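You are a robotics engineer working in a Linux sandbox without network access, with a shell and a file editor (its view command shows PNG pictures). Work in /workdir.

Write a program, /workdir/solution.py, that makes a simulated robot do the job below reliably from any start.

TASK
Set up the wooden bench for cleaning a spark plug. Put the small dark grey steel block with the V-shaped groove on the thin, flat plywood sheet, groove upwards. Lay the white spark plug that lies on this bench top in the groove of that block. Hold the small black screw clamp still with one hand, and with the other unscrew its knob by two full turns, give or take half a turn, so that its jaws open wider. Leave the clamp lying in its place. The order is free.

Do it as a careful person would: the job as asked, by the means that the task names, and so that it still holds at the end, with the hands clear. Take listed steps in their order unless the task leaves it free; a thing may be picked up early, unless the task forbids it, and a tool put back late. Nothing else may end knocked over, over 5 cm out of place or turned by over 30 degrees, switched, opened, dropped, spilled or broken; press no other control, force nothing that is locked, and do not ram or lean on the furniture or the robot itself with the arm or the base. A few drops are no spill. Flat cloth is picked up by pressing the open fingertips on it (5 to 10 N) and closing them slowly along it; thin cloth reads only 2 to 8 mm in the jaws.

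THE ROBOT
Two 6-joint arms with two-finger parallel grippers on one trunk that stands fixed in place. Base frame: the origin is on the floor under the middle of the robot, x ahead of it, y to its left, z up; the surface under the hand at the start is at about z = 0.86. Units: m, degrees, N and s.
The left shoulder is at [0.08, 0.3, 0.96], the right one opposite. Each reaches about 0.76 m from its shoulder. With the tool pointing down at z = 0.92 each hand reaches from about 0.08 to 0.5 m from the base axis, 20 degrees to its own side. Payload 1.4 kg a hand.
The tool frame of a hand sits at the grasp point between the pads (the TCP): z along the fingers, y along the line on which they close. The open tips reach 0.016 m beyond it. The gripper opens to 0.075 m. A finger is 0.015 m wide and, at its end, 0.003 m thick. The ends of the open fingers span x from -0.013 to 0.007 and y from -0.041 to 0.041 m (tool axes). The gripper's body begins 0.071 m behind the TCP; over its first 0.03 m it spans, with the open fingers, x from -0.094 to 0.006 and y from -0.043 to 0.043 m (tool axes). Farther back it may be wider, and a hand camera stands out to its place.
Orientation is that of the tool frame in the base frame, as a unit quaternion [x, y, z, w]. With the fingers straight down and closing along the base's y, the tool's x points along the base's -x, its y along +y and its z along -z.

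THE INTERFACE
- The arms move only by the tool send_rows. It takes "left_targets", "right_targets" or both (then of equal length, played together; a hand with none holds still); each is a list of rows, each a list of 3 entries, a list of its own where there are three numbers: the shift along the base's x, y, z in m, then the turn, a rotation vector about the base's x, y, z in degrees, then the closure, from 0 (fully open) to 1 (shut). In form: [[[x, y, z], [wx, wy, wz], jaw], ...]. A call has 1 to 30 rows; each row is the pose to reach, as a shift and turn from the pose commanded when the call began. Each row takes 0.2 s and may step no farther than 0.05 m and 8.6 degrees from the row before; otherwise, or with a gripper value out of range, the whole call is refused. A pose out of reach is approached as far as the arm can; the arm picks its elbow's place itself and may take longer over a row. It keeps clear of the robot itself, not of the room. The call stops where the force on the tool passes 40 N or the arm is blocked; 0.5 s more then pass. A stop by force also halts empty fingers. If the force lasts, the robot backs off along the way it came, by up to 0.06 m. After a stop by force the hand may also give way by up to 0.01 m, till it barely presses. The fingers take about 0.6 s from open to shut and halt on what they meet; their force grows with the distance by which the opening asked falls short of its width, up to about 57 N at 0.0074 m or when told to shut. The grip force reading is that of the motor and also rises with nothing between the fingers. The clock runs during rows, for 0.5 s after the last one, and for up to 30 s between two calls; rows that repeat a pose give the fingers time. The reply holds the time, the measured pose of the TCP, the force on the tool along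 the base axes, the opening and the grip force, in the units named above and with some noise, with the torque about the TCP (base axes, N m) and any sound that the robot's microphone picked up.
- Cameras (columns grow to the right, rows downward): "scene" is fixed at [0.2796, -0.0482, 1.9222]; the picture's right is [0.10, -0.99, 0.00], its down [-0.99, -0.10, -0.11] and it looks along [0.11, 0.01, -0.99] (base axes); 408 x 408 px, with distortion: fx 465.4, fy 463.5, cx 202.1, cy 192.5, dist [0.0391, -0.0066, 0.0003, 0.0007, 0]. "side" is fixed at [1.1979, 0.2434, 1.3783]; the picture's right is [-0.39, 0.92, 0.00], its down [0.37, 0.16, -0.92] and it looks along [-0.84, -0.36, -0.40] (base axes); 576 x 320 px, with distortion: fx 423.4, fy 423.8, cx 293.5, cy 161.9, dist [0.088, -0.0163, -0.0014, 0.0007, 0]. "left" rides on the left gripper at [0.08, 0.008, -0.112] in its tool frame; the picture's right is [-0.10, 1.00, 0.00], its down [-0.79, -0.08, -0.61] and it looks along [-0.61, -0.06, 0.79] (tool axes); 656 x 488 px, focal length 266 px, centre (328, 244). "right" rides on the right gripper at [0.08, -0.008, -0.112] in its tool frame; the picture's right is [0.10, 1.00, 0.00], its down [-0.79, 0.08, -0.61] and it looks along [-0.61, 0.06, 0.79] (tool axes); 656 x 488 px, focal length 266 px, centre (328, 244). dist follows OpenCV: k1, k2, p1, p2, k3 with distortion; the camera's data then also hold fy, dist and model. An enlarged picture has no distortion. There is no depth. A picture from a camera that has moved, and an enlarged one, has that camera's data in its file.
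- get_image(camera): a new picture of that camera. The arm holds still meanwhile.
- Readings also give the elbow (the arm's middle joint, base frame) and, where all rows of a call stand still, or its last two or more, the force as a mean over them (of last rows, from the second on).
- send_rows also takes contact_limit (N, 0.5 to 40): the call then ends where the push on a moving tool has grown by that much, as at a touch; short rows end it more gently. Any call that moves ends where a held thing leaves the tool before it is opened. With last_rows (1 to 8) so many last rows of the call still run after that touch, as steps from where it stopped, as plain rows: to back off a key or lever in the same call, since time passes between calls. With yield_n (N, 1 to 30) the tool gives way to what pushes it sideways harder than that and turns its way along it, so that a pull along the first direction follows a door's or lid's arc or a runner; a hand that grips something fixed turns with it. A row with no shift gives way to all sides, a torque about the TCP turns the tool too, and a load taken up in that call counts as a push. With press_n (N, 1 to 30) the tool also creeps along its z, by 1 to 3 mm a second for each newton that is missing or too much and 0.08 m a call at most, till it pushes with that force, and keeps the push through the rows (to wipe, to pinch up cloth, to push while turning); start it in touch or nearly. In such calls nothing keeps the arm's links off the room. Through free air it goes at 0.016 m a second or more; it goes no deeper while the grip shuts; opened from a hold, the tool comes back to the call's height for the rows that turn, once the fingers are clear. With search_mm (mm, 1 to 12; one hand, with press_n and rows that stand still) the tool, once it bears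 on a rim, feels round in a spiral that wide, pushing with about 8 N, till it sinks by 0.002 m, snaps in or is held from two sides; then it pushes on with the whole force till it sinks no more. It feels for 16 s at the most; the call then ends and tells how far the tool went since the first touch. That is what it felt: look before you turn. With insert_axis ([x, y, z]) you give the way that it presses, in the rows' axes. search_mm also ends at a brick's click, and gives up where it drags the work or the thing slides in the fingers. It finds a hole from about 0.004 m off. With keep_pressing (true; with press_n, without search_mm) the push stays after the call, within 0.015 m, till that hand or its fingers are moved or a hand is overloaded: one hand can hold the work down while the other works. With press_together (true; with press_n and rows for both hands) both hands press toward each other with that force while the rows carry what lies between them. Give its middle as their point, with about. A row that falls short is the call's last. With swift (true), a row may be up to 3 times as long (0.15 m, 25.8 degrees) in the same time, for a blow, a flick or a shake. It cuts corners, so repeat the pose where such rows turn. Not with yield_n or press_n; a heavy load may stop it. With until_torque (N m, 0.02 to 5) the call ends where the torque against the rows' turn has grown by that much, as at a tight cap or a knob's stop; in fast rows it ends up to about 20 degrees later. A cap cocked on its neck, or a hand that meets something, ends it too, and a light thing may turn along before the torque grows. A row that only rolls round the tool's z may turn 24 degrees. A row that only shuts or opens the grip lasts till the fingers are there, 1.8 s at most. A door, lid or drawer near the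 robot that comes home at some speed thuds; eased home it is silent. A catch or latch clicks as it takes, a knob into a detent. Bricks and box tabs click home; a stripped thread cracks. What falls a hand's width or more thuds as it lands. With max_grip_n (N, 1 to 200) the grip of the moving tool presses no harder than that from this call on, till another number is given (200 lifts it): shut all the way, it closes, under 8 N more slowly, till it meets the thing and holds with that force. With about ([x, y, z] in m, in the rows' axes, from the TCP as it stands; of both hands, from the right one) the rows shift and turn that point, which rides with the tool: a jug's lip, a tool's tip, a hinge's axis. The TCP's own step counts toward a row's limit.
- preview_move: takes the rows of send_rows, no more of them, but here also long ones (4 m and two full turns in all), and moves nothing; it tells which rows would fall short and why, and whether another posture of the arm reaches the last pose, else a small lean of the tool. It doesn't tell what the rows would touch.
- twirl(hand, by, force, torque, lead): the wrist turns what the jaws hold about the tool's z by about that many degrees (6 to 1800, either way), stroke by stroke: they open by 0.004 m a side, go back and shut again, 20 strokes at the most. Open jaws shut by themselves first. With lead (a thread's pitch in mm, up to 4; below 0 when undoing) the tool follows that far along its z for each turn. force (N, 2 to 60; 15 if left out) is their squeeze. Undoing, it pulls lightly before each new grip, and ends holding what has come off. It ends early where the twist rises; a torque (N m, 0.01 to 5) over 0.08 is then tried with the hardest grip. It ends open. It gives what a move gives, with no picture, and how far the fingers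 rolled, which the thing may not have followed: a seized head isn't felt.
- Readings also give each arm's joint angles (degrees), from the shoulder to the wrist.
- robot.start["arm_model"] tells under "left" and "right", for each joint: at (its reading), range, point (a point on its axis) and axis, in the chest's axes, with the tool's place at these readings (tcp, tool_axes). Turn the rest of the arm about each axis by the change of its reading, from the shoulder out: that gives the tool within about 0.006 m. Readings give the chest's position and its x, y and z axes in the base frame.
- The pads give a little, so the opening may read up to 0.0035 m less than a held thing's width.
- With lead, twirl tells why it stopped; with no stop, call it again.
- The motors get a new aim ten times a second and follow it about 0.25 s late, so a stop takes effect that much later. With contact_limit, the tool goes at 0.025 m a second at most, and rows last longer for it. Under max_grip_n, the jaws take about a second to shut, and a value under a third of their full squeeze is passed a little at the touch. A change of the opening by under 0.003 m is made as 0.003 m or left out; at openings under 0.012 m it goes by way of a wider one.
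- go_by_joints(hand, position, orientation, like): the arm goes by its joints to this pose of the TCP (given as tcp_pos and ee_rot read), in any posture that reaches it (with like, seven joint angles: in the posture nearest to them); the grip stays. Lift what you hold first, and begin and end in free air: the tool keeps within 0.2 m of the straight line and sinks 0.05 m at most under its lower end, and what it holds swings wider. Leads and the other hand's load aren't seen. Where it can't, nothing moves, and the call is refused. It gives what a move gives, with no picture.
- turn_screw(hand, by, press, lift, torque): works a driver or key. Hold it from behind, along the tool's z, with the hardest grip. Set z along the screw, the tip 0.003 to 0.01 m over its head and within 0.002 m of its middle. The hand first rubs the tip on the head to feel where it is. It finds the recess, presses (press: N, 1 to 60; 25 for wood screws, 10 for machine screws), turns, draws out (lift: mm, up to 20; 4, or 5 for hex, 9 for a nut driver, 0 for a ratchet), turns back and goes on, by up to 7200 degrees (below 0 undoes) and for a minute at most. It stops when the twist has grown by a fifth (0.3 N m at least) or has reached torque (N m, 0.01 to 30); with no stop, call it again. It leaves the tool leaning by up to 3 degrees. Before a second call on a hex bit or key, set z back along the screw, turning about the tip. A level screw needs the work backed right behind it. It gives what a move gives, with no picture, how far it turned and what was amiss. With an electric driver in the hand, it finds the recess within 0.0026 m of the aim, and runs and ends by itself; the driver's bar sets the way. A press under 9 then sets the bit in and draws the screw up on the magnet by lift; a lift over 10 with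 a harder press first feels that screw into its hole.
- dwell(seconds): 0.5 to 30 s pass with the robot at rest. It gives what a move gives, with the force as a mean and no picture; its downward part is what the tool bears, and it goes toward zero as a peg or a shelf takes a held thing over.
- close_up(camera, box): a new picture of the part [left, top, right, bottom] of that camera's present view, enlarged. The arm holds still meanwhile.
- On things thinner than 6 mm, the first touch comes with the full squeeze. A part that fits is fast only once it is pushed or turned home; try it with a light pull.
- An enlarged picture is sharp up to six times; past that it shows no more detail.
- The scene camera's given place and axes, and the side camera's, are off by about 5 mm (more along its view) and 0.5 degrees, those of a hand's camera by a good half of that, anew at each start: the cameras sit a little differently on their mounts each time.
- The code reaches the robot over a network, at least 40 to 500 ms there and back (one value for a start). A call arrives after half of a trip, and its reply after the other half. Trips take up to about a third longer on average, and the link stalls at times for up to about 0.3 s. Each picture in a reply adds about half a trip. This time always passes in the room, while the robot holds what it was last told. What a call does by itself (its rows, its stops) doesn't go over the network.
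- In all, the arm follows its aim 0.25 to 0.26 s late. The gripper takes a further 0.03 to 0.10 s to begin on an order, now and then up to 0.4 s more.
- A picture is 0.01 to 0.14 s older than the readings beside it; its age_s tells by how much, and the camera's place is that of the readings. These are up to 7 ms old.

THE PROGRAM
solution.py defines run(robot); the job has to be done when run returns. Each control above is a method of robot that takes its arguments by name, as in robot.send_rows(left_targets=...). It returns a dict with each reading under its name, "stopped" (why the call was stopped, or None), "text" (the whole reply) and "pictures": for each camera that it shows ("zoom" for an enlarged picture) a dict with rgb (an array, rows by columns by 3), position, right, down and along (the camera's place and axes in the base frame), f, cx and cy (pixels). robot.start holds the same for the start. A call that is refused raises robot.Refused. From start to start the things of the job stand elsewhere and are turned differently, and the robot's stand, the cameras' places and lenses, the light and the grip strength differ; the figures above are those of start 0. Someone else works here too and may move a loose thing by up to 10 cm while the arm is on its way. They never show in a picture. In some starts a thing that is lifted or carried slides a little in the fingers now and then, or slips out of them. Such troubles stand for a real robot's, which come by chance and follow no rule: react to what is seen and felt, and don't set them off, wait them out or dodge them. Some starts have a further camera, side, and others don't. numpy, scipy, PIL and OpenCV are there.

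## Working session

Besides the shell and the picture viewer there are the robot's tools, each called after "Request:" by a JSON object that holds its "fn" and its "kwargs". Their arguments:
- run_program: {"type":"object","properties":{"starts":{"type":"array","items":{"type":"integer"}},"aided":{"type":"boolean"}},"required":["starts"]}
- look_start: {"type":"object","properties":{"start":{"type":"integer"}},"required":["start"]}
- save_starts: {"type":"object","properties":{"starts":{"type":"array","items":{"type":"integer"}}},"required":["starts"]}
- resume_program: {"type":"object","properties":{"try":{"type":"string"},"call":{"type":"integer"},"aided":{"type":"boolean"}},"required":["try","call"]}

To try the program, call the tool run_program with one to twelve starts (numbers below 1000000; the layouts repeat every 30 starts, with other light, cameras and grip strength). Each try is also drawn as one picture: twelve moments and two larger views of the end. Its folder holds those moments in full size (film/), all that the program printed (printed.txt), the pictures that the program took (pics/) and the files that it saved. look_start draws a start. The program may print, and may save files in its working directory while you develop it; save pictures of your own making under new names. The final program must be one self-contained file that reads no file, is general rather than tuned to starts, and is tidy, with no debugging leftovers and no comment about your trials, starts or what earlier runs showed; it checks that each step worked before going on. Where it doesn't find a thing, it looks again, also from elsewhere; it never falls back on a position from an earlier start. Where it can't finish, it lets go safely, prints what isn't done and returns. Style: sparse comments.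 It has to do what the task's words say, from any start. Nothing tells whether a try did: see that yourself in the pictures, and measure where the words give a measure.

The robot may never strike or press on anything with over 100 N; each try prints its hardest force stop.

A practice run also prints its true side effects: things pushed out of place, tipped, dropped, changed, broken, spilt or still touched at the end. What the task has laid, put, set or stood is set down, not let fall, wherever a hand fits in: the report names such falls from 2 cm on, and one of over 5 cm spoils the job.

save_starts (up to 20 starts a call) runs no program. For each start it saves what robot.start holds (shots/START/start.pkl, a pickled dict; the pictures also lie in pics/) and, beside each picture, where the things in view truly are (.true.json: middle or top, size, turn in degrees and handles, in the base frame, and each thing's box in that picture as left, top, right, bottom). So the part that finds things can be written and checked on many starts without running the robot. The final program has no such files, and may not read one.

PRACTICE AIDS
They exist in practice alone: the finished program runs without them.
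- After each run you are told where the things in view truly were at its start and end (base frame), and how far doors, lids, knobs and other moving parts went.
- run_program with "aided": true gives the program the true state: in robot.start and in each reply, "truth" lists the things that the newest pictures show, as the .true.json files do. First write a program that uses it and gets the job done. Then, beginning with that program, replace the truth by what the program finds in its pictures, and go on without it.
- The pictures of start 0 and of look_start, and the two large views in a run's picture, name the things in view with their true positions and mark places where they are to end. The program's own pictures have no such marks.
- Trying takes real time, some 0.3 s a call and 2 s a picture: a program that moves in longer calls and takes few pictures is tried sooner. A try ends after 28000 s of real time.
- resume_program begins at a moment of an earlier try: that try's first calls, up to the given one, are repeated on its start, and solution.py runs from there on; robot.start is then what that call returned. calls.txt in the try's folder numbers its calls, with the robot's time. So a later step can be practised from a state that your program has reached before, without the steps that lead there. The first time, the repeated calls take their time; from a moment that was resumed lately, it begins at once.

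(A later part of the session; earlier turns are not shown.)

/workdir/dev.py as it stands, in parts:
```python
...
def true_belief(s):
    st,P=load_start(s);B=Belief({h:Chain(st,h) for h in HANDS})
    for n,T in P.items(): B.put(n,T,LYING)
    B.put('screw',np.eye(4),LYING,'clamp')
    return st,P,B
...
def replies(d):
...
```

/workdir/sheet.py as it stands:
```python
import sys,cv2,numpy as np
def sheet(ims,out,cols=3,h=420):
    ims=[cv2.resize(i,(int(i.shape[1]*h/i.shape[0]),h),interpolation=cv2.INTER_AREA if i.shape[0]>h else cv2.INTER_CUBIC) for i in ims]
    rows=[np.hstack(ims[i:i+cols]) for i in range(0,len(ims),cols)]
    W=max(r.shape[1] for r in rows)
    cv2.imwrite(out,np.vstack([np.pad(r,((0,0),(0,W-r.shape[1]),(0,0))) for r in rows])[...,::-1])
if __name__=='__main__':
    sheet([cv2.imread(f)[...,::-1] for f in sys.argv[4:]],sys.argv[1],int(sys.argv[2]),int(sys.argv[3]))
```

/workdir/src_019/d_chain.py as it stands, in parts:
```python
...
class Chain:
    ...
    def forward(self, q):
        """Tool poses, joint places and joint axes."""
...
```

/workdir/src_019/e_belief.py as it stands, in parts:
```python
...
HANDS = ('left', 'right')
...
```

```bash
cd /workdir && grep -n STOPPED runs/019_start53/log.txt | cut -c1-200; grep -n -i -E "stop" runs/019_start53/calls.txt | cut -c1-250; python - <<'E'
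import json
for k,l in enumerate(open('runs/019_start53/replies.txt')):
    n,kw,r=json.loads(l)
    if 'stop' in r.get('text','').lower() and k: print(k,n,r['stopped'],r['text'][:300].replace('\n',' | '))
    f=max(sum(x*x for x in r[h+'_wrist_force'])**.5 for h in ('left','right')) if 'left_wrist_force' in r else 0
    if f>15: print(k,n,r['t'],r['left_wrist_force'],r['right_wrist_force'])
E
grep -B8 -A3 FAILED runs/019_start53/log.txt | cut -c1-190
```

```text
105:[147 t357] STOPPED stopped in row 1 (right hand): the force on the tool passed its limit at 40 N (the readings are from after the stop); the commanded pose is now the measured one
107:[148 t358] STOPPED stopped in row 1 (right hand): the force on the tool passed its limit at 40 N (the readings are from after the stop); the commanded pose is now the measured one
109:[149 t359] STOPPED stopped in row 3 (right hand): the force on the tool passed its limit at 40 N (the readings are from after the stop); the commanded pose is now the measured one
145 send_rows 355.3 [-1.1, -1.9, -1.9] [-12.9, -5.6, -7.1]
147 send_rows stopped in row 1 (right hand): the force on the tool passed its limit at 40 N (the readings are from after the stop); the commanded pose is now the measured one t: 357.0 | left_tcp_pos: [0.2471, 0.5669, 1.0555] | left_ee_rot: [-0.454, 0.882, 0.059, 0.112] | left_wrist_force: [0.3, -0.5, 0.1] | left_wrist_torque: [0.01, 0.03, -0.02] | left_width: 0.0252 | left_gripper_force: 0.1 | left_joint angles: [-54.9, 10.6, 0.0, 74.7, 80.1, 90.0, -0.4] | left_elbow: [0.1001, 0.3562, 1
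147 send_rows 357.0 [0.3, -0.5, 0.1] [-29.3, -13.2, -7.0]
148 send_rows stopped in row 1 (right hand): the force on the tool passed its limit at 40 N (the readings are from after the stop); the commanded pose is now the measured one t: 357.6 | left_tcp_pos: [0.2472, 0.5668, 1.0555] | left_ee_rot: [-0.454, 0.882, 0.059, 0.112] | left_wrist_force: [0.5, 0.2, -0.5] | left_wrist_torque: [0.01, 0.02, 0.01] | left_width: 0.0252 | left_gripper_force: 0.1 | left_joint angles: [-54.9, 10.7, 0.0, 74.7, 80.1, 90.0, -0.4] | left_elbow: [0.1001, 0.3562, 1.
148 send_rows 357.6 [0.5, 0.2, -0.5] [-28.4, -12.5, -6.9]
149 send_rows stopped in row 3 (right hand): the force on the tool passed its limit at 40 N (the readings are from after the stop); the commanded pose is now the measured one t: 359.2 | left_tcp_pos: [0.2472, 0.5668, 1.0555] | left_ee_rot: [-0.454, 0.882, 0.059, 0.112] | left_wrist_force: [-0.6, -0.5, -0.5] | left_wrist_torque: [0.01, -0.05, 0.01] | left_width: 0.0252 | left_gripper_force: 0.2 | left_joint angles: [-54.9, 10.7, 0.0, 74.7, 80.1, 90.0, -0.4] | left_elbow: [0.1001, 0.3562,
153 send_rows None t: 366.2 | left_tcp_pos: [0.2472, 0.5668, 1.0555] | left_ee_rot: [-0.454, 0.882, 0.059, 0.112] | left_wrist_force: [-0.6, 0.7, -0.6] | left_mean force: [0.26, -0.15, -0.09] | left_wrist_torque: [0.01, 0.0, 0.01] | left_width: 0.0252 | left_gripper_force: 0.2 | left_joint angles: [-54.9, 10.7, 0.0, 74.7, 80.1, 90.0,
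155 send_rows None t: 369.2 | left_tcp_pos: [0.2472, 0.5668, 1.0555] | left_ee_rot: [-0.454, 0.882, 0.059, 0.112] | left_wrist_force: [-0.1, 0.0, 0.5] | left_mean force: [0.03, -0.08, -0.12] | left_wrist_torque: [0.0, 0.01, -0.02] | left_width: 0.0252 | left_gripper_force: 0.0 | left_joint angles: [-54.9, 10.7, 0.0, 74.7, 80.1, 90.0,
156 send_rows None t: 375.2 | left_tcp_pos: [0.2472, 0.5669, 1.0555] | left_ee_rot: [-0.454, 0.882, 0.059, 0.112] | left_wrist_force: [-0.1, -0.4, 0.0] | left_mean force: [-0.09, -0.07, 0.05] | left_wrist_torque: [-0.02, 0.01, 0.01] | left_width: 0.0252 | left_gripper_force: 0.0 | left_joint angles: [-54.9, 10.7, 0.0, 74.7, 80.1, 90.
159 send_rows None t: 382.0 | left_tcp_pos: [0.2472, 0.5669, 1.0555] | left_ee_rot: [-0.454, 0.882, 0.059, 0.112] | left_wrist_force: [-0.2, -0.2, -0.4] | left_mean force: [-0.12, -0.28, -0.16] | left_wrist_torque: [-0.04, -0.01, -0.03] | left_width: 0.0252 | left_gripper_force: 0.1 | left_joint angles: [-54.9, 10.7, 0.0, 74.7, 80.1,
161 send_rows None t: 388.4 | left_tcp_pos: [0.2472, 0.5669, 1.0555] | left_ee_rot: [-0.454, 0.882, 0.059, 0.112] | left_wrist_force: [0.4, 0.0, 0.1] | left_mean force: [-0.13, -0.36, -0.17] | left_wrist_torque: [-0.01, 0.0, -0.04] | left_width: 0.0252 | left_gripper_force: 0.0 | left_joint angles: [-54.9, 10.7, 0.0, 74.7, 80.1, 90.0
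166 send_rows None t: 397.1 | left_tcp_pos: [0.2472, 0.5669, 1.0555] | left_ee_rot: [-0.454, 0.882, 0.059, 0.112] | left_wrist_force: [0.0, 0.4, -0.1] | left_mean force: [-0.13, 0.09, -0.2] | left_wrist_torque: [0.0, -0.01, -0.01] | left_width: 0.0252 | left_gripper_force: 0.1 | left_joint angles: [-54.9, 10.7, 0.0, 74.7, 80.1, 90.0,
168 send_rows None t: 403.3 | left_tcp_pos: [0.2471, 0.5669, 1.0555] | left_ee_rot: [-0.454, 0.882, 0.059, 0.112] | left_wrist_force: [0.1, 0.6, -0.4] | left_mean force: [0.17, -0.08, -0.35] | left_wrist_torque: [0.02, 0.01, -0.02] | left_width: 0.0252 | left_gripper_force: 0.1 | left_joint angles: [-54.9, 10.7, 0.0, 74.7, 80.1, 90.0
170 send_rows None t: 412.2 | left_tcp_pos: [0.2471, 0.5669, 1.0555] | left_ee_rot: [-0.454, 0.882, 0.059, 0.112] | left_wrist_force: [0.0, 0.3, -0.5] | left_mean force: [-0.2, 0.02, -0.3] | left_wrist_torque: [0.02, -0.01, 0.0] | left_width: 0.0252 | left_gripper_force: 0.1 | left_joint angles: [-54.9, 10.7, 0.0, 74.7, 80.1, 90.0, -
172 send_rows None t: 417.0 | left_tcp_pos: [0.2471, 0.5669, 1.0555] | left_ee_rot: [-0.454, 0.882, 0.059, 0.112] | left_wrist_force: [0.5, 0.3, -0.1] | left_mean force: [0.18, 0.27, -0.03] | left_wrist_torque: [0.0, 0.02, -0.02] | left_width: 0.0252 | left_gripper_force: 0.0 | left_joint angles: [-54.9, 10.7, 0.0, 74.7, 80.1, 90.0, 
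174 send_rows None t: 419.7 | left_tcp_pos: [0.2471, 0.5669, 1.0555] | left_ee_rot: [-0.454, 0.882, 0.059, 0.112] | left_wrist_force: [0.1, -0.2, -0.2] | left_mean force: [-0.16, -0.2, 0.06] | left_wrist_torque: [0.02, -0.01, -0.01] | left_width: 0.0252 | left_gripper_force: 0.0 | left_joint angles: [-54.9, 10.7, 0.0, 74.7, 80.1, 90.
176 send_rows None t: 422.1 | left_tcp_pos: [0.2471, 0.5669, 1.0555] | left_ee_rot: [-0.454, 0.882, 0.059, 0.112] | left_wrist_force: [0.4, 0.8, 0.7] | left_mean force: [0.04, -0.11, 0.23] | left_wrist_torque: [-0.02, -0.01, -0.01] | left_width: 0.0252 | left_gripper_force: 0.1 | left_joint angles: [-54.9, 10.7, 0.0, 74.7, 80.1, 90.0
177 send_rows None t: 423.8 | left_tcp_pos: [0.2471, 0.5669, 1.0555] | left_ee_rot: [-0.454, 0.882, 0.059, 0.112] | left_wrist_force: [-0.1, 0.2, -0.3] | left_mean force: [-0.01, 0.04, -0.08] | left_wrist_torque: [0.03, -0.05, -0.01] | left_width: 0.0252 | left_gripper_force: 0.0 | left_joint angles: [-54.9, 10.7, 0.0, 74.7, 80.1, 90
178 send_rows None t: 425.4 | left_tcp_pos: [0.2471, 0.5669, 1.0555] | left_ee_rot: [-0.454, 0.882, 0.059, 0.112] | left_wrist_force: [0.0, 0.4, -0.6] | left_mean force: [-0.22, 0.01, -0.11] | left_wrist_torque: [0.0, -0.01, -0.02] | left_width: 0.0252 | left_gripper_force: 0.1 | left_joint angles: [-54.9, 10.7, 0.0, 74.7, 80.1, 90.0
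179 send_rows None t: 427.0 | left_tcp_pos: [0.2471, 0.5669, 1.0555] | left_ee_rot: [-0.454, 0.882, 0.059, 0.112] | left_wrist_force: [0.2, 0.1, 1.0] | left_mean force: [-0.1, -0.07, -0.01] | left_wrist_torque: [0.01, 0.01, 0.02] | left_width: 0.0252 | left_gripper_force: 0.0 | left_joint angles: [-54.9, 10.7, 0.0, 74.7, 80.1, 90.0, 
180 send_rows None t: 428.6 | left_tcp_pos: [0.2471, 0.5669, 1.0555] | left_ee_rot: [-0.454, 0.882, 0.059, 0.112] | left_wrist_force: [-0.6, -1.3, 0.3] | left_mean force: [-0.22, -0.18, 0.14] | left_wrist_torque: [0.0, -0.03, -0.01] | left_width: 0.0252 | left_gripper_force: 0.1 | left_joint angles: [-54.9, 10.7, 0.0, 74.7, 80.1, 90.
181 send_rows None t: 430.8 | left_tcp_pos: [0.2471, 0.5669, 1.0555] | left_ee_rot: [-0.454, 0.882, 0.059, 0.112] | left_wrist_force: [0.2, -0.4, 0.0] | left_mean force: [0.02, -0.06, 0.19] | left_wrist_torque: [-0.04, 0.01, -0.02] | left_width: 0.0252 | left_gripper_force: 0.0 | left_joint angles: [-54.9, 10.7, 0.0, 74.7, 80.1, 90.0
182 send_rows None t: 434.9 | left_tcp_pos: [0.2471, 0.5669, 1.0555] | left_ee_rot: [-0.454, 0.882, 0.059, 0.112] | left_wrist_force: [-0.3, 0.2, 0.0] | left_mean force: [-0.02, 0.14, 0.02] | left_wrist_torque: [-0.01, -0.01, 0.02] | left_width: 0.0252 | left_gripper_force: 0.1 | left_joint angles: [-54.9, 10.7, 0.0, 74.7, 80.1, 90.0
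185 send_rows None t: 437.4 | left_tcp_pos: [0.2471, 0.5669, 1.0555] | left_ee_rot: [-0.454, 0.882, 0.059, 0.112] | left_wrist_force: [-0.3, -0.6, 0.3] | left_mean force: [-0.12, 0.07, -0.07] | left_wrist_torque: [0.02, 0.0, 0.01] | left_width: 0.0252 | left_gripper_force: 0.1 | left_joint angles: [-54.9, 10.7, 0.0, 74.7, 80.1, 90.0,
186 send_rows None t: 439.1 | left_tcp_pos: [0.2471, 0.5669, 1.0555] | left_ee_rot: [-0.454, 0.882, 0.059, 0.112] | left_wrist_force: [0.7, -0.4, 0.2] | left_mean force: [0.16, -0.38, 0.43] | left_wrist_torque: [-0.06, -0.01, -0.02] | left_width: 0.0252 | left_gripper_force: 0.0 | left_joint angles: [-54.9, 10.7, 0.0, 74.7, 80.1, 90.
187 send_rows None t: 440.7 | left_tcp_pos: [0.2471, 0.5669, 1.0555] | left_ee_rot: [-0.454, 0.882, 0.059, 0.112] | left_wrist_force: [-1.1, 0.1, 0.2] | left_mean force: [-0.15, -0.05, 0.01] | left_wrist_torque: [0.0, -0.04, 0.0] | left_width: 0.0252 | left_gripper_force: 0.2 | left_joint angles: [-54.9, 10.7, 0.0, 74.7, 80.1, 90.0, 
188 send_rows None t: 442.4 | left_tcp_pos: [0.2471, 0.5669, 1.0555] | left_ee_rot: [-0.454, 0.882, 0.059, 0.112] | left_wrist_force: [-0.4, 0.4, 0.0] | left_mean force: [-0.13, -0.32, 0.06] | left_wrist_torque: [0.02, 0.01, 0.07] | left_width: 0.0252 | left_gripper_force: 0.2 | left_joint angles: [-54.9, 10.7, 0.0, 74.7, 80.1, 90.0,
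189 send_rows None t: 444.6 | left_tcp_pos: [0.2471, 0.5669, 1.0555] | left_ee_rot: [-0.454, 0.882, 0.059, 0.112] | left_wrist_force: [0.7, 0.8, -1.1] | left_mean force: [-0.2, -0.51, -0.25] | left_wrist_torque: [0.01, -0.02, 0.0] | left_width: 0.0252 | left_gripper_force: 0.0 | left_joint angles: [-54.9, 10.7, 0.0, 74.7, 80.1, 90.0,
190 send_rows None t: 445.8 | left_tcp_pos: [0.2471, 0.5669, 1.0555] | left_ee_rot: [-0.454, 0.882, 0.059, 0.112] | left_wrist_force: [-0.4, 0.1, 0.1] | left_mean force: [0.12, -0.17, 0.09] | left_wrist_torque: [0.0, 0.0, -0.03] | left_width: 0.0252 | left_gripper_force: 0.1 | left_joint angles: [-54.9, 10.7, 0.0, 74.7, 80.1, 90.0, -
191 send_rows None t: 448.4 | left_tcp_pos: [0.2471, 0.5669, 1.0555] | left_ee_rot: [-0.454, 0.882, 0.059, 0.112] | left_wrist_force: [1.3, 0.1, 0.1] | left_mean force: [-0.17, -0.02, -0.17] | left_wrist_torque: [-0.01, -0.01, -0.02] | left_width: 0.0252 | left_gripper_force: 0.1 | left_joint angles: [-54.9, 10.7, 0.0, 74.7, 80.1, 90
192 send_rows None t: 453.6 | left_tcp_pos: [0.2471, 0.5669, 1.0555] | left_ee_rot: [-0.454, 0.882, 0.059, 0.112] | left_wrist_force: [-0.1, 0.6, 0.4] | left_mean force: [0.2, 0.22, 0.05] | left_wrist_torque: [0.0, 0.0, -0.01] | left_width: 0.0252 | left_gripper_force: 0.0 | left_joint angles: [-54.9, 10.7, 0.0, 74.7, 80.1, 90.0, -0.
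196 send_rows None t: 459.6 | left_tcp_pos: [0.2471, 0.567, 1.0555] | left_ee_rot: [-0.454, 0.882, 0.059, 0.112] | left_wrist_force: [0.2, 0.0, -0.4] | left_mean force: [0.17, 0.11, 0.06] | left_wrist_torque: [-0.01, -0.01, 0.01] | left_width: 0.0252 | left_gripper_force: 0.1 | left_joint angles: [-54.9, 10.7, 0.0, 74.7, 80.1, 90.0, 
198 send_rows None t: 464.4 | left_tcp_pos: [0.2471, 0.567, 1.0555] | left_ee_rot: [-0.454, 0.882, 0.059, 0.112] | left_wrist_force: [-0.3, 0.9, 0.0] | left_mean force: [0.11, -0.15, -0.05] | left_wrist_torque: [-0.01, -0.01, 0.01] | left_width: 0.0252 | left_gripper_force: 0.2 | left_joint angles: [-54.9, 10.7, 0.0, 74.7, 80.1, 90.0
200 send_rows None t: 467.0 | left_tcp_pos: [0.2471, 0.567, 1.0555] | left_ee_rot: [-0.454, 0.882, 0.059, 0.112] | left_wrist_force: [-1.0, 0.0, 1.2] | left_mean force: [-0.23, 0.08, -0.16] | left_wrist_torque: [-0.01, 0.0, 0.01] | left_width: 0.0252 | left_gripper_force: 0.1 | left_joint angles: [-54.9, 10.7, 0.0, 74.7, 80.1, 90.0, 
202 send_rows None t: 469.9 | left_tcp_pos: [0.2471, 0.567, 1.0555] | left_ee_rot: [-0.454, 0.882, 0.059, 0.112] | left_wrist_force: [0.8, 0.1, -0.4] | left_mean force: [-0.09, 0.27, -0.01] | left_wrist_torque: [-0.06, 0.05, 0.02] | left_width: 0.0252 | left_gripper_force: 0.2 | left_joint angles: [-54.9, 10.7, 0.0, 74.7, 80.1, 90.0,
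204 send_rows None t: 472.7 | left_tcp_pos: [0.2471, 0.567, 1.0555] | left_ee_rot: [-0.454, 0.882, 0.059, 0.112] | left_wrist_force: [1.1, 0.3, 0.0] | left_mean force: [0.06, 0.26, 0.04] | left_wrist_torque: [0.02, -0.03, 0.02] | left_width: 0.0252 | left_gripper_force: 0.1 | left_joint angles: [-54.9, 10.7, 0.0, 74.7, 80.1, 90.0, -0
205 send_rows None t: 474.3 | left_tcp_pos: [0.2471, 0.567, 1.0555] | left_ee_rot: [-0.454, 0.882, 0.059, 0.112] | left_wrist_force: [-0.7, 0.3, -0.7] | left_mean force: [0.05, 0.0, -0.25] | left_wrist_torque: [0.02, -0.03, -0.01] | left_width: 0.0252 | left_gripper_force: 0.0 | left_joint angles: [-54.9, 10.7, 0.0, 74.7, 80.1, 90.0,
206 send_rows None t: 475.9 | left_tcp_pos: [0.2471, 0.5669, 1.0555] | left_ee_rot: [-0.454, 0.882, 0.059, 0.112] | left_wrist_force: [-0.2, 0.5, -1.2] | left_mean force: [0.12, 0.16, 0.32] | left_wrist_torque: [-0.03, 0.04, -0.01] | left_width: 0.0252 | left_gripper_force: 0.0 | left_joint angles: [-54.9, 10.7, 0.0, 74.7, 80.1, 90.0
207 send_rows None t: 477.7 | left_tcp_pos: [0.2471, 0.567, 1.0555] | left_ee_rot: [-0.454, 0.882, 0.059, 0.112] | left_wrist_force: [-0.1, 0.3, 0.2] | left_mean force: [-0.07, -0.06, -0.02] | left_wrist_torque: [0.0, -0.03, -0.02] | left_width: 0.0252 | left_gripper_force: 0.1 | left_joint angles: [-54.9, 10.7, 0.0, 74.7, 80.1, 90.0
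208 send_rows None t: 479.9 | left_tcp_pos: [0.2471, 0.567, 1.0555] | left_ee_rot: [-0.454, 0.882, 0.059, 0.112] | left_wrist_force: [0.4, 0.3, -0.4] | left_mean force: [0.1, 0.01, 0.17] | left_wrist_torque: [0.02, -0.02, -0.01] | left_width: 0.0252 | left_gripper_force: 0.1 | left_joint angles: [-54.9, 10.7, 0.0, 74.7, 80.1, 90.0, -
209 send_rows None t: 486.3 | left_tcp_pos: [0.2471, 0.567, 1.0555] | left_ee_rot: [-0.454, 0.882, 0.059, 0.112] | left_wrist_force: [-0.5, 0.3, 0.9] | left_mean force: [-0.09, 0.0, 0.13] | left_wrist_torque: [-0.02, 0.01, -0.01] | left_width: 0.0252 | left_gripper_force: 0.0 | left_joint angles: [-54.9, 10.7, 0.0, 74.7, 80.1, 90.0, 
214 send_rows None t: 489.7 | left_tcp_pos: [0.2471, 0.567, 1.0555] | left_ee_rot: [-0.454, 0.882, 0.059, 0.112] | left_wrist_force: [0.1, 0.6, 0.6] | left_mean force: [-0.3, 0.2, -0.25] | left_wrist_torque: [0.01, -0.03, 0.02] | left_width: 0.0252 | left_gripper_force: 0.1 | left_joint angles: [-54.9, 10.7, 0.0, 74.7, 80.1, 90.0, -0
219 send_rows None t: 492.8 | left_tcp_pos: [0.2471, 0.567, 1.0555] | left_ee_rot: [-0.455, 0.881, 0.059, 0.112] | left_wrist_force: [1.0, 0.1, 0.7] | left_mean force: [-0.03, -0.03, 0.02] | left_wrist_torque: [0.03, -0.01, 0.0] | left_width: 0.0252 | left_gripper_force: 0.0 | left_joint angles: [-54.9, 10.7, 0.0, 74.7, 80.1, 90.0, -
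220 send_rows None t: 494.4 | left_tcp_pos: [0.2471, 0.567, 1.0555] | left_ee_rot: [-0.455, 0.881, 0.059, 0.112] | left_wrist_force: [0.1, 0.3, -0.3] | left_mean force: [-0.11, 0.13, -0.09] | left_wrist_torque: [-0.02, 0.0, 0.01] | left_width: 0.0252 | left_gripper_force: 0.0 | left_joint angles: [-54.9, 10.7, 0.0, 74.7, 80.1, 90.0, 
222 send_rows None t: 496.3 | left_tcp_pos: [0.2471, 0.567, 1.0555] | left_ee_rot: [-0.455, 0.881, 0.059, 0.112] | left_wrist_force: [-0.1, -0.6, -0.8] | left_mean force: [-0.12, -0.19, -0.17] | left_wrist_torque: [0.02, -0.02, 0.01] | left_width: 0.0252 | left_gripper_force: 0.2 | left_joint angles: [-54.9, 10.7, 0.0, 74.7, 80.1, 90
223 send_rows None t: 497.9 | left_tcp_pos: [0.2471, 0.567, 1.0555] | left_ee_rot: [-0.455, 0.881, 0.059, 0.112] | left_wrist_force: [0.0, 0.1, 0.4] | left_mean force: [-0.06, -0.06, 0.06] | left_wrist_torque: [0.0, 0.02, -0.02] | left_width: 0.0252 | left_gripper_force: 0.1 | left_joint angles: [-54.9, 10.7, 0.0, 74.7, 80.1, 90.0, -
224 send_rows None t: 500.0 | left_tcp_pos: [0.2471, 0.567, 1.0554] | left_ee_rot: [-0.455, 0.881, 0.059, 0.112] | left_wrist_force: [0.1, -1.0, 0.6] | left_mean force: [-0.18, -0.3, 0.02] | left_wrist_torque: [0.01, -0.01, 0.0] | left_width: 0.0252 | left_gripper_force: 0.1 | left_joint angles: [-54.9, 10.7, 0.0, 74.7, 80.1, 90.0, -
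225 send_rows None t: 501.6 | left_tcp_pos: [0.2471, 0.567, 1.0554] | left_ee_rot: [-0.455, 0.881, 0.059, 0.112] | left_wrist_force: [0.4, 0.4, 0.3] | left_mean force: [-0.08, -0.02, -0.05] | left_wrist_torque: [-0.01, 0.01, -0.01] | left_width: 0.0252 | left_gripper_force: 0.2 | left_joint angles: [-54.9, 10.7, 0.0, 74.7, 80.1, 90.0
226 send_rows None t: 502.8 | left_tcp_pos: [0.2471, 0.567, 1.0554] | left_ee_rot: [-0.455, 0.881, 0.059, 0.112] | left_wrist_force: [0.5, -0.2, -0.8] | left_mean force: [-0.09, -0.36, 0.1] | left_wrist_torque: [-0.02, 0.02, 0.03] | left_width: 0.0252 | left_gripper_force: 0.0 | left_joint angles: [-54.9, 10.7, 0.0, 74.7, 80.1, 90.0,
227 send_rows None t: 505.4 | left_tcp_pos: [0.2471, 0.567, 1.0554] | left_ee_rot: [-0.455, 0.881, 0.059, 0.112] | left_wrist_force: [0.7, -0.1, 0.6] | left_mean force: [0.02, 0.17, 0.05] | left_wrist_torque: [-0.01, 0.05, -0.02] | left_width: 0.0252 | left_gripper_force: 0.1 | left_joint angles: [-54.9, 10.7, 0.0, 74.7, 80.1, 90.0, 
228 send_rows None t: 510.2 | left_tcp_pos: [0.2471, 0.567, 1.0554] | left_ee_rot: [-0.455, 0.881, 0.059, 0.112] | left_wrist_force: [0.4, 0.2, -0.8] | left_mean force: [0.03, 0.08, 0.13] | left_wrist_torque: [-0.02, -0.01, 0.0] | left_width: 0.0252 | left_gripper_force: 0.0 | left_joint angles: [-54.9, 10.7, 0.0, 74.7, 80.1, 90.0, -
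[138 t325]   cand plug 0.11(656.5,-206.0,869.0 h-15.0 t0.0) 0.15(397.5,-411.0,869.0 h82.5 t0.0) 0.13(387.0,-396.0,869.0 h-97.5 t0.0)
[139 t325] fit#23 scene:plug score 0.57 [0.57] [1.] step [ 0.9  0.2 -0. ] [ 0.1 -0.1 -0.5] at (438.9,93.2,869.0 h-119.5 t0.1) 0.2s
[139 t325] find plug scene True (439.0,93.4,869.0 h-119.5 t0.0) 2.4s
[141 t333] fit#24 left:plug score 0.60 [0.6] [1.] step [-2.5  0.   1.4] [-0.2 -0.2 -0.2] at (438.7,90.6,868.4 h-119.7 t0.3) 0.2s
[142 t339] PLAN block right cost 1.9 w0.022 pick (535.5,-85.5,883.1 h-146.7 t165.0) drop (531.3,-270.7,889.1 h-173.3 t165.0) goal (534.0,-270.4,866.0 h6.7 t0.0) final True
[144 t348] fit#25 right:block score 0.56 [0.56] [1.] step [-0.2 -0.3 -0.4] [ 0.1 -0.3 -0.4] at (537.4,-84.4,859.8 h33.2 t0.4) 0.1s
[144 t348] PLAN block right cost 1.9 w0.022 pick (535.3,-85.3,883.1 h-146.8 t165.1) drop (531.1,-270.5,889.1 h-173.3 t165.0) goal (533.9,-270.2,866.0 h6.8 t0.0) final True
[146 t355] fit#26 right:block score 0.01 [0.01] [0.89] step [-0. -0.  0.] [-0.  0. -0.] at (537.6,-83.9,859.9 h33.2 t0.1) 0.1s
[146 t355] FAILED the block is not where it was
[147 t357] STOPPED stopped in row 1 (right hand): the force on the tool passed its limit at 40 N (the readings are from after the stop); the commanded pose is now the measured one
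[147 t357] FAILED the right arm was stopped: stopped in row 1 (right hand): the force on the tool passed its limit at 40 N (the readings are from after the stop); the commanded pose is now t
[148 t358] STOPPED stopped in row 1 (right hand): the force on the tool passed its limit at 40 N (the readings are from after the stop); the commanded pose is now the measured one
[148 t358] FAILED the right arm was stopped: stopped in row 1 (right hand): the force on the tool passed its limit at 40 N (the readings are from after the stop); the commanded pose is now t
[149 t359] STOPPED stopped in row 3 (right hand): the force on the tool passed its limit at 40 N (the readings are from after the stop); the commanded pose is now the measured one
[149 t359] FAILED the right arm was stopped: stopped in row 3 (right hand): the force on the tool passed its limit at 40 N (the readings are from after the stop); the commanded pose is now t
[150 t359] fit#27 scene:sheet score 0.77 [0.77] [0.7] step [-0.2 -0.1  0.7] [-0.1  0.  -0. ] at (530.2,-297.6,859.3 h126.8 t0.1) 0.2s
[151 t359] fit#28 scene:block score 0.50 [0.62] [0.47] step [25.7 15.4 -4. ] [ 0.3 -0.5  1.7] at (526.0,-56.4,860.3 h31.7 t0.9) 0.1s
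[152 t359] fit#29 scene:plug score 0.59 [0.59] [1.] step [-2.9 -2.2  0.8] [ 0.1 -0.  -0. ] at (436.7,91.6,868.7 h-119.3 t0.1) 0.2s
[152 t359] PLAN block right cost 2.5 w0.022 pick (520.4,-58.5,882.1 h-147.9 t150.0) drop (527.4,-270.6,888.1 h-173.1 t150.0) goal (532.6,-269.9,866.0 h6.9 t0.0) final True
[154 t366] fit#30 right:block score 0.02 [0.02] [1.] step [-0.6  0.5  0.5] [-0.1 -0.  -0. ] at (525.8,-56.1,860.3 h31.8 t0.6) 0.1s
[154 t366] FAILED the block is not where it was
[157 t375] fit#31 scene:sheet score 0.68 [0.68] [1.] step [-0.2 -0.1  0.9] [-0.1  0.  -0. ] at (529.0,-297.4,859.1 h127.0 t0.1) 0.2s
[158 t375] fit#32 scene:block score 0.07 [0.17] [1.] step [ 4.1 -4.8  1.2] [-0.3  7.9 30.3] at (518.5,-58.1,860.1 h0.4 t0.2) 0.2s
[160 t382] fit#33 right:block score 0.02 [0.02] [1.] step [-2.6 -0.6 -0.5] [ 0.   0.4 -0.3] at (525.5,-59.1,859.7 h32.3 t0.1) 0.2s
```

```bash
cd /workdir && cat > rq.py <<'E'
import json,sys,numpy as np
d,h,a,b=sys.argv[1],sys.argv[2],int(sys.argv[3]),int(sys.argv[4])
for k,l in enumerate(open(f'runs/{d}/replies.txt')):
    n,kw,r=json.loads(l)
    if a<=k<=b and n=='send_rows': print(k,r['t'],len(kw.get(h+'_targets',[])),r[h+'_tcp_pos'],r[h+'_joint angles'],r[h+'_wrist_force'],r[h+'_width'],(r['stopped'] or '')[:30])
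E
python rq.py 019_start53 right 143 156; d=runs/019_start53; python sheet.py v/a.png 3 400 $d/fit026.jpg $d/fit028.jpg $d/fit030.jpg runs/019_start57/fit029.jpg runs/019_start57/fit030.jpg runs/019_start57/fit032.jpg; python rq.py 019_start57 right 159 178
```

```text
143 348.1 27 [0.5061, -0.0899, 0.9696] [24.7, 26.6, 0.0, 78.3, 39.9, 89.7, 4.2] [0.5, -0.7, 2.3] 0.0378 
145 355.3 15 [0.5695, -0.0634, 0.979] [24.8, 57.1, 0.0, 22.5, 68.5, 88.4, -4.8] [-12.9, -5.6, -7.1] 0.0408 
147 357.0 10 [0.5567, -0.0722, 0.9183] [24.6, 63.4, 0.0, 22.1, 72.2, 88.6, -4.7] [-29.3, -13.2, -7.0] 0.0408 stopped in row 1 (right hand):
148 357.6 8 [0.5605, -0.0695, 0.931] [24.6, 60.2, 0.0, 26.0, 68.9, 88.5, -4.7] [-28.4, -12.5, -6.9] 0.0408 stopped in row 1 (right hand):
149 359.2 10 [0.5419, -0.0784, 0.8933] [24.6, 62.4, 0.0, 29.2, 71.1, 88.5, -4.8] [-4.3, -1.5, -2.2] 0.0408 stopped in row 3 (right hand):
153 366.2 13 [0.5061, -0.063, 0.9791] [28.0, 28.2, 0.0, 74.4, 40.8, 90.9, 3.4] [5.9, 1.8, 2.7] 0.0408 
155 369.2 10 [0.4876, -0.0718, 1.0104] [28.0, 23.9, 0.0, 73.4, 46.3, 90.9, 3.8] [-0.1, -0.7, -2.5] 0.0408 
156 375.2 27 [0.2489, -0.5586, 1.064] [-54.0, 9.3, 0.0, 74.3, 81.2, 90.0, 0.7] [2.8, -2.0, 3.3] 0.0408 
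159 361.4 2 [0.4203, 0.0306, 0.8798] [42.9, 48.6, 0.0, 57.6, 62.1, 80.3, -45.5] [-4.9, -4.7, 0.2] 0.0218 
160 363.6 8 [0.4182, 0.0282, 0.8926] [42.9, 49.0, 0.0, 53.8, 66.6, 80.3, -45.5] [-4.5, -4.1, -2.2] 0.0218 
161 370.3 30 [0.4645, -0.1176, 0.9034] [24.1, 34.9, 0.0, 75.6, 55.8, 98.1, 35.0] [4.7, 4.8, -1.3] 0.0216 
162 373.9 15 [0.4816, -0.176, 0.9028] [16.3, 35.8, 0.0, 74.0, 62.4, 103.0, 64.2] [-4.8, -1.0, -2.1] 0.0216 
167 381.9 30 [0.4389, -0.0291, 0.8997] [36.1, 40.9, 0.0, 66.6, 57.5, 87.7, -15.3] [-3.8, -3.1, -2.1] 0.0216 
168 385.4 15 [0.4235, 0.027, 0.9003] [42.5, 48.9, 0.0, 52.3, 67.4, 81.0, -45.2] [-1.3, -1.3, -1.2] 0.0216 
169 387.2 6 [0.4233, 0.0272, 0.9] [42.6, 47.9, 0.0, 54.3, 65.8, 81.0, -45.4] [5.9, 4.1, 4.1] 0.0216 
170 388.8 5 [0.4229, 0.0274, 0.8989] [42.6, 47.2, 0.0, 55.8, 64.4, 81.0, -45.4] [6.1, 3.7, 9.5] 0.0216 
171 390.3 5 [0.4233, 0.0276, 0.8984] [42.6, 47.7, 0.0, 54.9, 65.1, 80.9, -45.5] [-2.2, -4.1, 8.1] 0.0216 
172 391.9 5 [0.4228, 0.028, 0.8977] [42.7, 47.8, 0.0, 55.0, 64.9, 80.9, -45.4] [-1.1, -4.1, 11.7] 0.0216 
173 394.6 11 [0.423, 0.0275, 0.8977] [42.6, 46.5, 0.0, 57.3, 63.0, 81.0, -45.5] [-3.9, -4.0, 8.4] 0.0216 
174 396.2 5 [0.4231, 0.028, 0.8967] [42.7, 46.6, 0.0, 57.4, 62.8, 81.0, -45.4] [-2.9, -4.7, 14.0] 0.0216 
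175 397.1 2 [0.4257, 0.0307, 0.8802] [42.6, 48.5, 0.0, 57.7, 61.1, 80.8, -45.4] [1.0, -0.7, 0.1] 0.0395 stopped in row 1 (right hand):
176 399.7 10 [0.4238, 0.0218, 0.9133] [42.0, 47.0, 0.0, 52.8, 68.2, 80.6, -46.3] [0.0, 0.9, -2.3] 0.0395 
177 405.6 27 [0.261, -0.5616, 1.0553] [-52.6, 10.8, 0.0, 74.6, 79.3, 89.4, -1.5] [3.1, -3.3, 0.9] 0.0395 
178 407.2 5 [0.247, -0.5668, 1.0575] [-55.2, 10.0, 0.0, 75.1, 79.7, 89.4, -0.4] [2.6, -1.8, 1.8] 0.0395 
```

View /workdir/v/a.png

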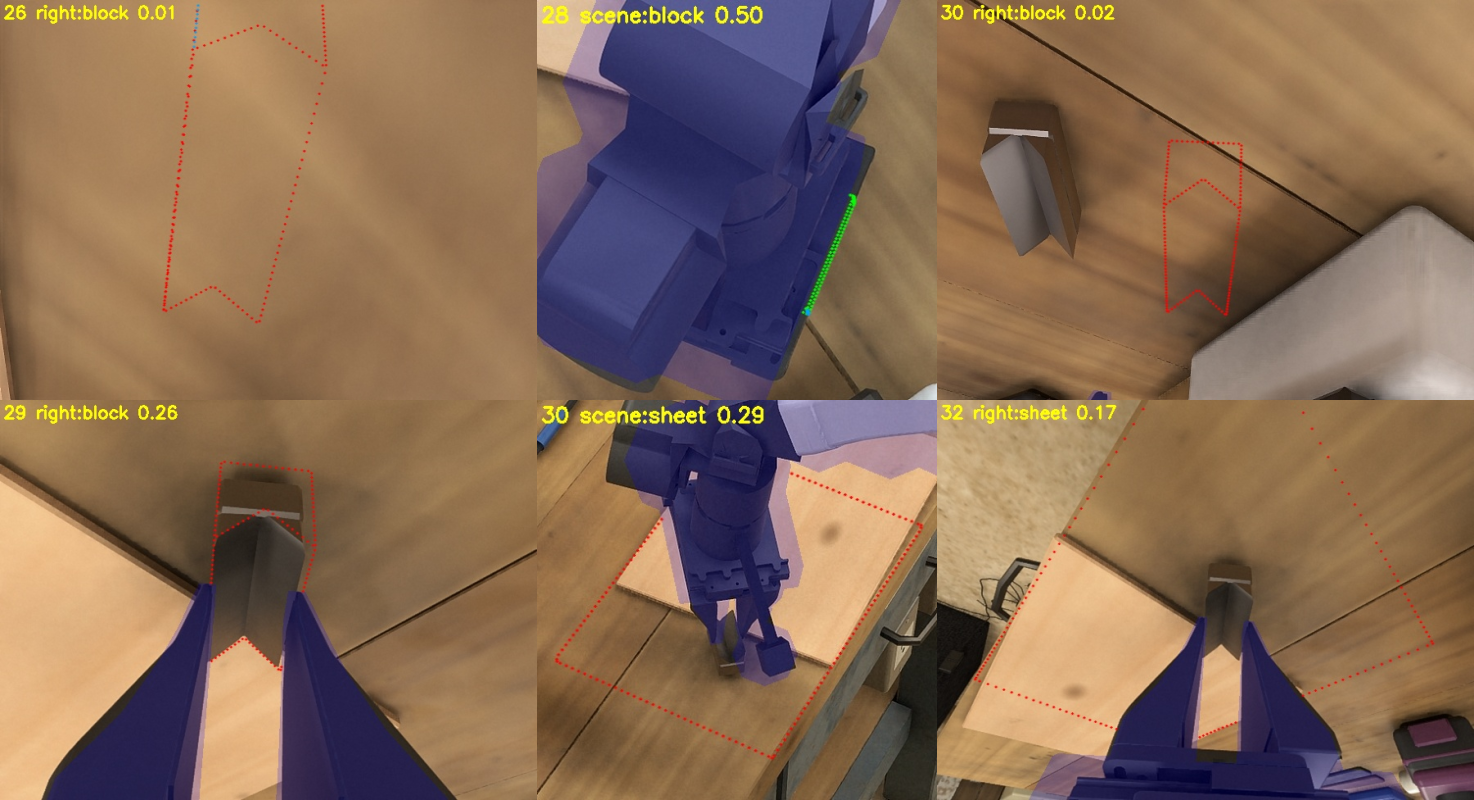

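```bash
cd /workdir && cat > t18.py <<'E'
from dev import *
rows=[]
for f in glob.glob('runs/01[6-9]*/replies.txt'):
    for k,l in enumerate(open(f)):
        n,kw,r=json.loads(l)
        if n!='send_rows':continue
        for h in HANDS:
            if h+'_targets' in kw: rows.append((r[h+'_joint angles'][3],np.linalg.norm(r[h+'_wrist_force']),r[h+'_joint angles'][1]))
R=np.array(rows)
for a in list(range(15,60,5))+[60,80,100]:
    m=(R[:,0]>=a)&(R[:,0]<a+(5 if a<60 else 20))
    if m.any(): print(a,m.sum(),np.percentile(R[m,1],[50,90,100]).round(1))
st,P,B=true_belief(0);c=B.chains['left'];print(np.degrees([c.low,c.high]),c.length)
for e in (0,10,15,20,25,30,35,40,50):
    T,p,ax=c.forward(np.radians([0,55,e,65,90,0]));J=np.c_[np.cross(ax[0],T[0,:3,3]-p[0]),ax[0]]
    Ji=np.linalg.inv(J);print(e,'reach',np.linalg.norm(p[0,3]-p[0,1]).round(3),'N per Nm',np.linalg.norm(Ji[:3],axis=0).round(1))
E
python t18.py; grep -B3 -A1 FAILED runs/019_start52/log.txt | cut -c1-180;  grep -B3 "FAILED the plug" runs/019_start57/log.txt | cut -c1-180; for s in 46 47 48 57; do echo $s; grep -E "jaws \w+ 0 \(30|STOPPED|SET DOWN|find (block|plug)" runs/019_start$s/log.txt | sed -E 's/: the held.*//; s/grip .* tool//; s/in hand.*//' | cut -c1-90; done
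```

```text
15 7 [2.3 4.1 5.6]
20 10 [ 4.6 17.5 32.9]
25 6 [ 8.8 22.2 31.8]
30 5 [ 8.4 14.1 16.7]
35 17 [4.2 7.8 8.7]
40 37 [ 6.3  8.9 12.4]
45 47 [ 4.   8.  10.9]
50 70 [ 5.2  8.3 12.7]
55 113 [ 4.3  7.7 15. ]
60 683 [ 3.1  6.1 13.3]
80 926 [ 3.6  5.7 10.1]
100 1694 [ 3.8  5.7 10. ]
[[-148.  -88.    2.  -88.    2. -118.]
 [ 173.  118.  175.   88.  178.  118.]] 0.590283658515474
0 reach 0.513 N per Nm [ 2.1 15.9 32.4 16.7  1.9  1.1]
10 reach 0.516 N per Nm [  2.   57.9 118.5  60.6   1.6   1.3]
15 reach 0.516 N per Nm [  2.  173.7 355.4 181.7   1.4   1.4]
20 reach 0.516 N per Nm [ 2.  34.8 71.1 36.4  1.3  1.5]
25 reach 0.514 N per Nm [ 2.  19.4 39.5 20.3  1.1  1.6]
30 reach 0.511 N per Nm [ 2.  13.5 27.4 14.2  1.   1.7]
35 reach 0.507 N per Nm [ 2.  10.5 21.  10.9  0.8  1.8]
40 reach 0.503 N per Nm [ 2.   8.6 17.1  9.   0.7  1.8]
50 reach 0.491 N per Nm [ 2.   6.4 12.5  6.7  0.3  2. ]
[11 t20] fit#6 left:clamp+screw+stand score 0.55 [0.57 0.54 0.59] [0.94 0.86 0.48] step [ -3.  -13.8  -2.3] [ 4.1 -1.2  0.5] at (598.9,52.2,930.9 h-1.3 t4.1) 0.7s
[15 t35] fit#7 right:clamp+screw+stand score 0.28 [0.32 0.28 0.01] [0.91 1.   0.16] step [  2.8 -13.6 -39.9] [ 6.2 -0.9  0.1] at (576.2,27.4,932.1 h-1.7 t6.2) 0.7s
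[17 t42] fit#8 right:clamp+screw+stand score 0.23 [0.26 0.3  0.23] [1.   0.89 0.8 ] step [ 57.3 -13.4  25.6] [-1.8  2.4  4.6] at (620.0,76.5,886.5 h1.0 t5.4) 0.7s
[17 t42] FAILED the clamp is not where it was
[21 t54] fit#9 scene:clamp score 0.79 [0.79] [1.] step [0.4 0.2 1.1] [-0.   0.1  0.1] at (610.1,50.4,942.9 h-0.3 t0.1) 0.4s
[217 t489] fit#47 left:plug score 0.59 [0.59] [1.] step [ 1.1 -0.2 -0.7] [0.1 0.2 0.2] at (431.0,348.9,869.1 h70.3 t0.3) 0.2s
[217 t489] PLAN plug left cost 4.1 w0.018 pick (430.6,345.3,880.1 h-109.8 t165.0) drop (428.8,0.0,880.0 h180.0 t165.0) goal (431.5,0.0,869.0 h0.0 t0.0) final False
[219 t497] fit#48 left:plug score 0.04 [0.04] [1.] step [-2.8  0.3  0.7] [-0.1 -0.2 -0.1] at (434.4,347.3,868.7 h70.1 t0.2) 0.2s
[219 t497] FAILED the plug is not where it was
46
[130 t300] find block scene True (512.5,102.6,860.0 h162.5 t0.2) 2.1s
[137 t317] find plug scene True (481.6,313.9,869.0 h149.3 t0.0) 2.5s
[151 t354] jaws right 0 (30,) -> 49.8  (509.8,96.7,882.3 h-107.8 t134.7)
[159 t367] SET DOWN block (519.1,-236.4,866.0 h52.4 t0.0) 
[176 t404] jaws left 0 (30,) -> 19.9  (478.7,315.1,876.7 h149.4 t165.5)
[178 t408] STOPPED stopped in row 7 (left hand)
[187 t417] find plug scene True (483.4,265.0,869.0 h160.0 t0.0) 2.3s
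[201 t453] jaws left 0 (30,) -> 19.9  (480.3,266.4,880.8 h160.1 t149.8)
[203 t458] STOPPED stopped in row 13 (left hand)
[212 t468] find plug scene True (477.8,91.1,869.0 h163.4 t0.0) 2.7s
[228 t509] jaws right 0 (30,) -> 19.3  (472.1,87.6,881.3 h154.9 t146.5)
[229 t512] STOPPED stopped in row 7 (right hand)
[239 t523] find plug scene True (479.2,97.0,869.0 h162.0 t0.0) 2.6s
[255 t565] jaws right 0 (30,) -> 19.3  (474.3,94.3,881.4 h153.6 t146.9)
[257 t571] STOPPED stopped in row 16 (right hand)
[266 t580] find plug scene True (496.0,-69.1,869.0 h-177.8 t0.0) 2.6s
[281 t618] jaws right 0 (30,) -> 19.9  (492.6,-70.4,878.8 h-177.7 t165.2)
[282 t621] STOPPED stopped in row 6 (right hand)
[291 t630] find plug scene True (496.8,-69.6,869.0 h-169.3 t0.0) 2.6s
[307 t671] jaws right 0 (30,) -> 20.2  (495.0,-70.6,881.4 h-168.9 t164.9)
[313 t678] SET DOWN plug (522.6,-229.5,894.4 h-127.8 t0.2) 
47
[133 t315] find block scene True (415.6,79.4,860.0 h52.3 t0.0) 2.1s
[140 t334] find plug scene True (522.1,134.7,869.0 h168.9 t0.0) 2.2s
[152 t370] jaws right 0 (30,) -> 21.9  (411.6,74.6,879.0 h-127.6 t150.3)
[154 t375] STOPPED stopped in row 8 (right hand)
[162 t386] find block scene True (433.5,39.0,860.0 h38.0 t0.1) 1.9s
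[177 t428] jaws right 0 (30,) -> 21.9  (431.2,35.4,881.7 h-141.9 t149.6)
[184 t439] SET DOWN block (504.1,-108.2,866.0 h-12.8 t0.1) 
[206 t484] jaws left 0 (30,) -> 20.0  (519.8,135.4,878.4 h169.1 t135.3)
[212 t492] SET DOWN plug (503.4,-107.5,894.6 h167.0 t0.2) 
48
[128 t303] find block scene True (435.0,72.1,860.0 h162.1 t0.0) 2.2s
[135 t320] find plug scene True (475.5,196.0,869.0 h162.0 t0.0) 2.4s
[148 t358] jaws right 0 (30,) -> 50.0  (430.1,65.6,879.9 h-108.1 t150.6)
[152 t365] SET DOWN block (440.4,-177.3,866.2 h125.6 t0.1) 
[171 t403] jaws left 0 (30,) -> 20.0  (467.0,196.6,877.9 h162.1 t135.2)
[173 t408] STOPPED stopped in row 9 (left hand)
[182 t417] find plug scene True (465.7,110.2,869.0 h154.4 t0.0) 2.5s
[198 t459] jaws right 0 (30,) -> 18.9  (461.8,107.8,882.8 h-29.6 t159.1)
[214 t473] SET DOWN plug (442.7,-182.5,894.5 h125.3 t15.2) 
57
[140 t308] find block scene True (418.0,27.5,860.0 h88.5 t0.1) 2.1s
[147 t325] find plug scene True (432.4,348.3,869.0 h69.9 t0.0) 2.7s
[159 t361] jaws right 0 (30,) -> 21.8  (416.1,24.3,879.5 h-91.4 t165.2)
[168 t385] SET DOWN block (417.0,26.5,859.9 h88.4 t0.2) 
[175 t397] STOPPED stopped in row 1 (right hand): the force on the tool passed its limit a
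[189 t417] find block scene True (420.6,23.9,860.0 h88.2 t0.1) 1.8s
[202 t457] jaws right 0 (30,) -> 21.8  (419.7,22.5,880.4 h-91.9 t165.3)
[207 t467] SET DOWN block (526.0,-366.9,865.9 h-6.7 t0.2) 
[231 t513] find plug scene True (458.9,300.0,869.0 h64.7 t0.0) 2.6s
[242 t546] jaws left 0 (30,) -> 20.0  (456.0,295.7,876.9 h-115.6 t150.1)
[244 t550] STOPPED stopped in row 9 (left hand)
[253 t558] find plug scene True (467.9,201.7,869.0 h2.0 t0.0) 2.7s
[264 t591] jaws left 0 (30,) -> 19.8  (463.6,201.5,879.8 h-178.0 t150.1)
[267 t598] SET DOWN plug (468.1,-40.0,869.0 h0.0 t0.0) 
[290 t640] jaws right 0 (30,) -> 20.0  (469.7,-38.3,876.8 h179.7 t165.4)
[296 t648] SET DOWN plug (522.0,-369.9,894.4 h-6.9 t0.4) 
```

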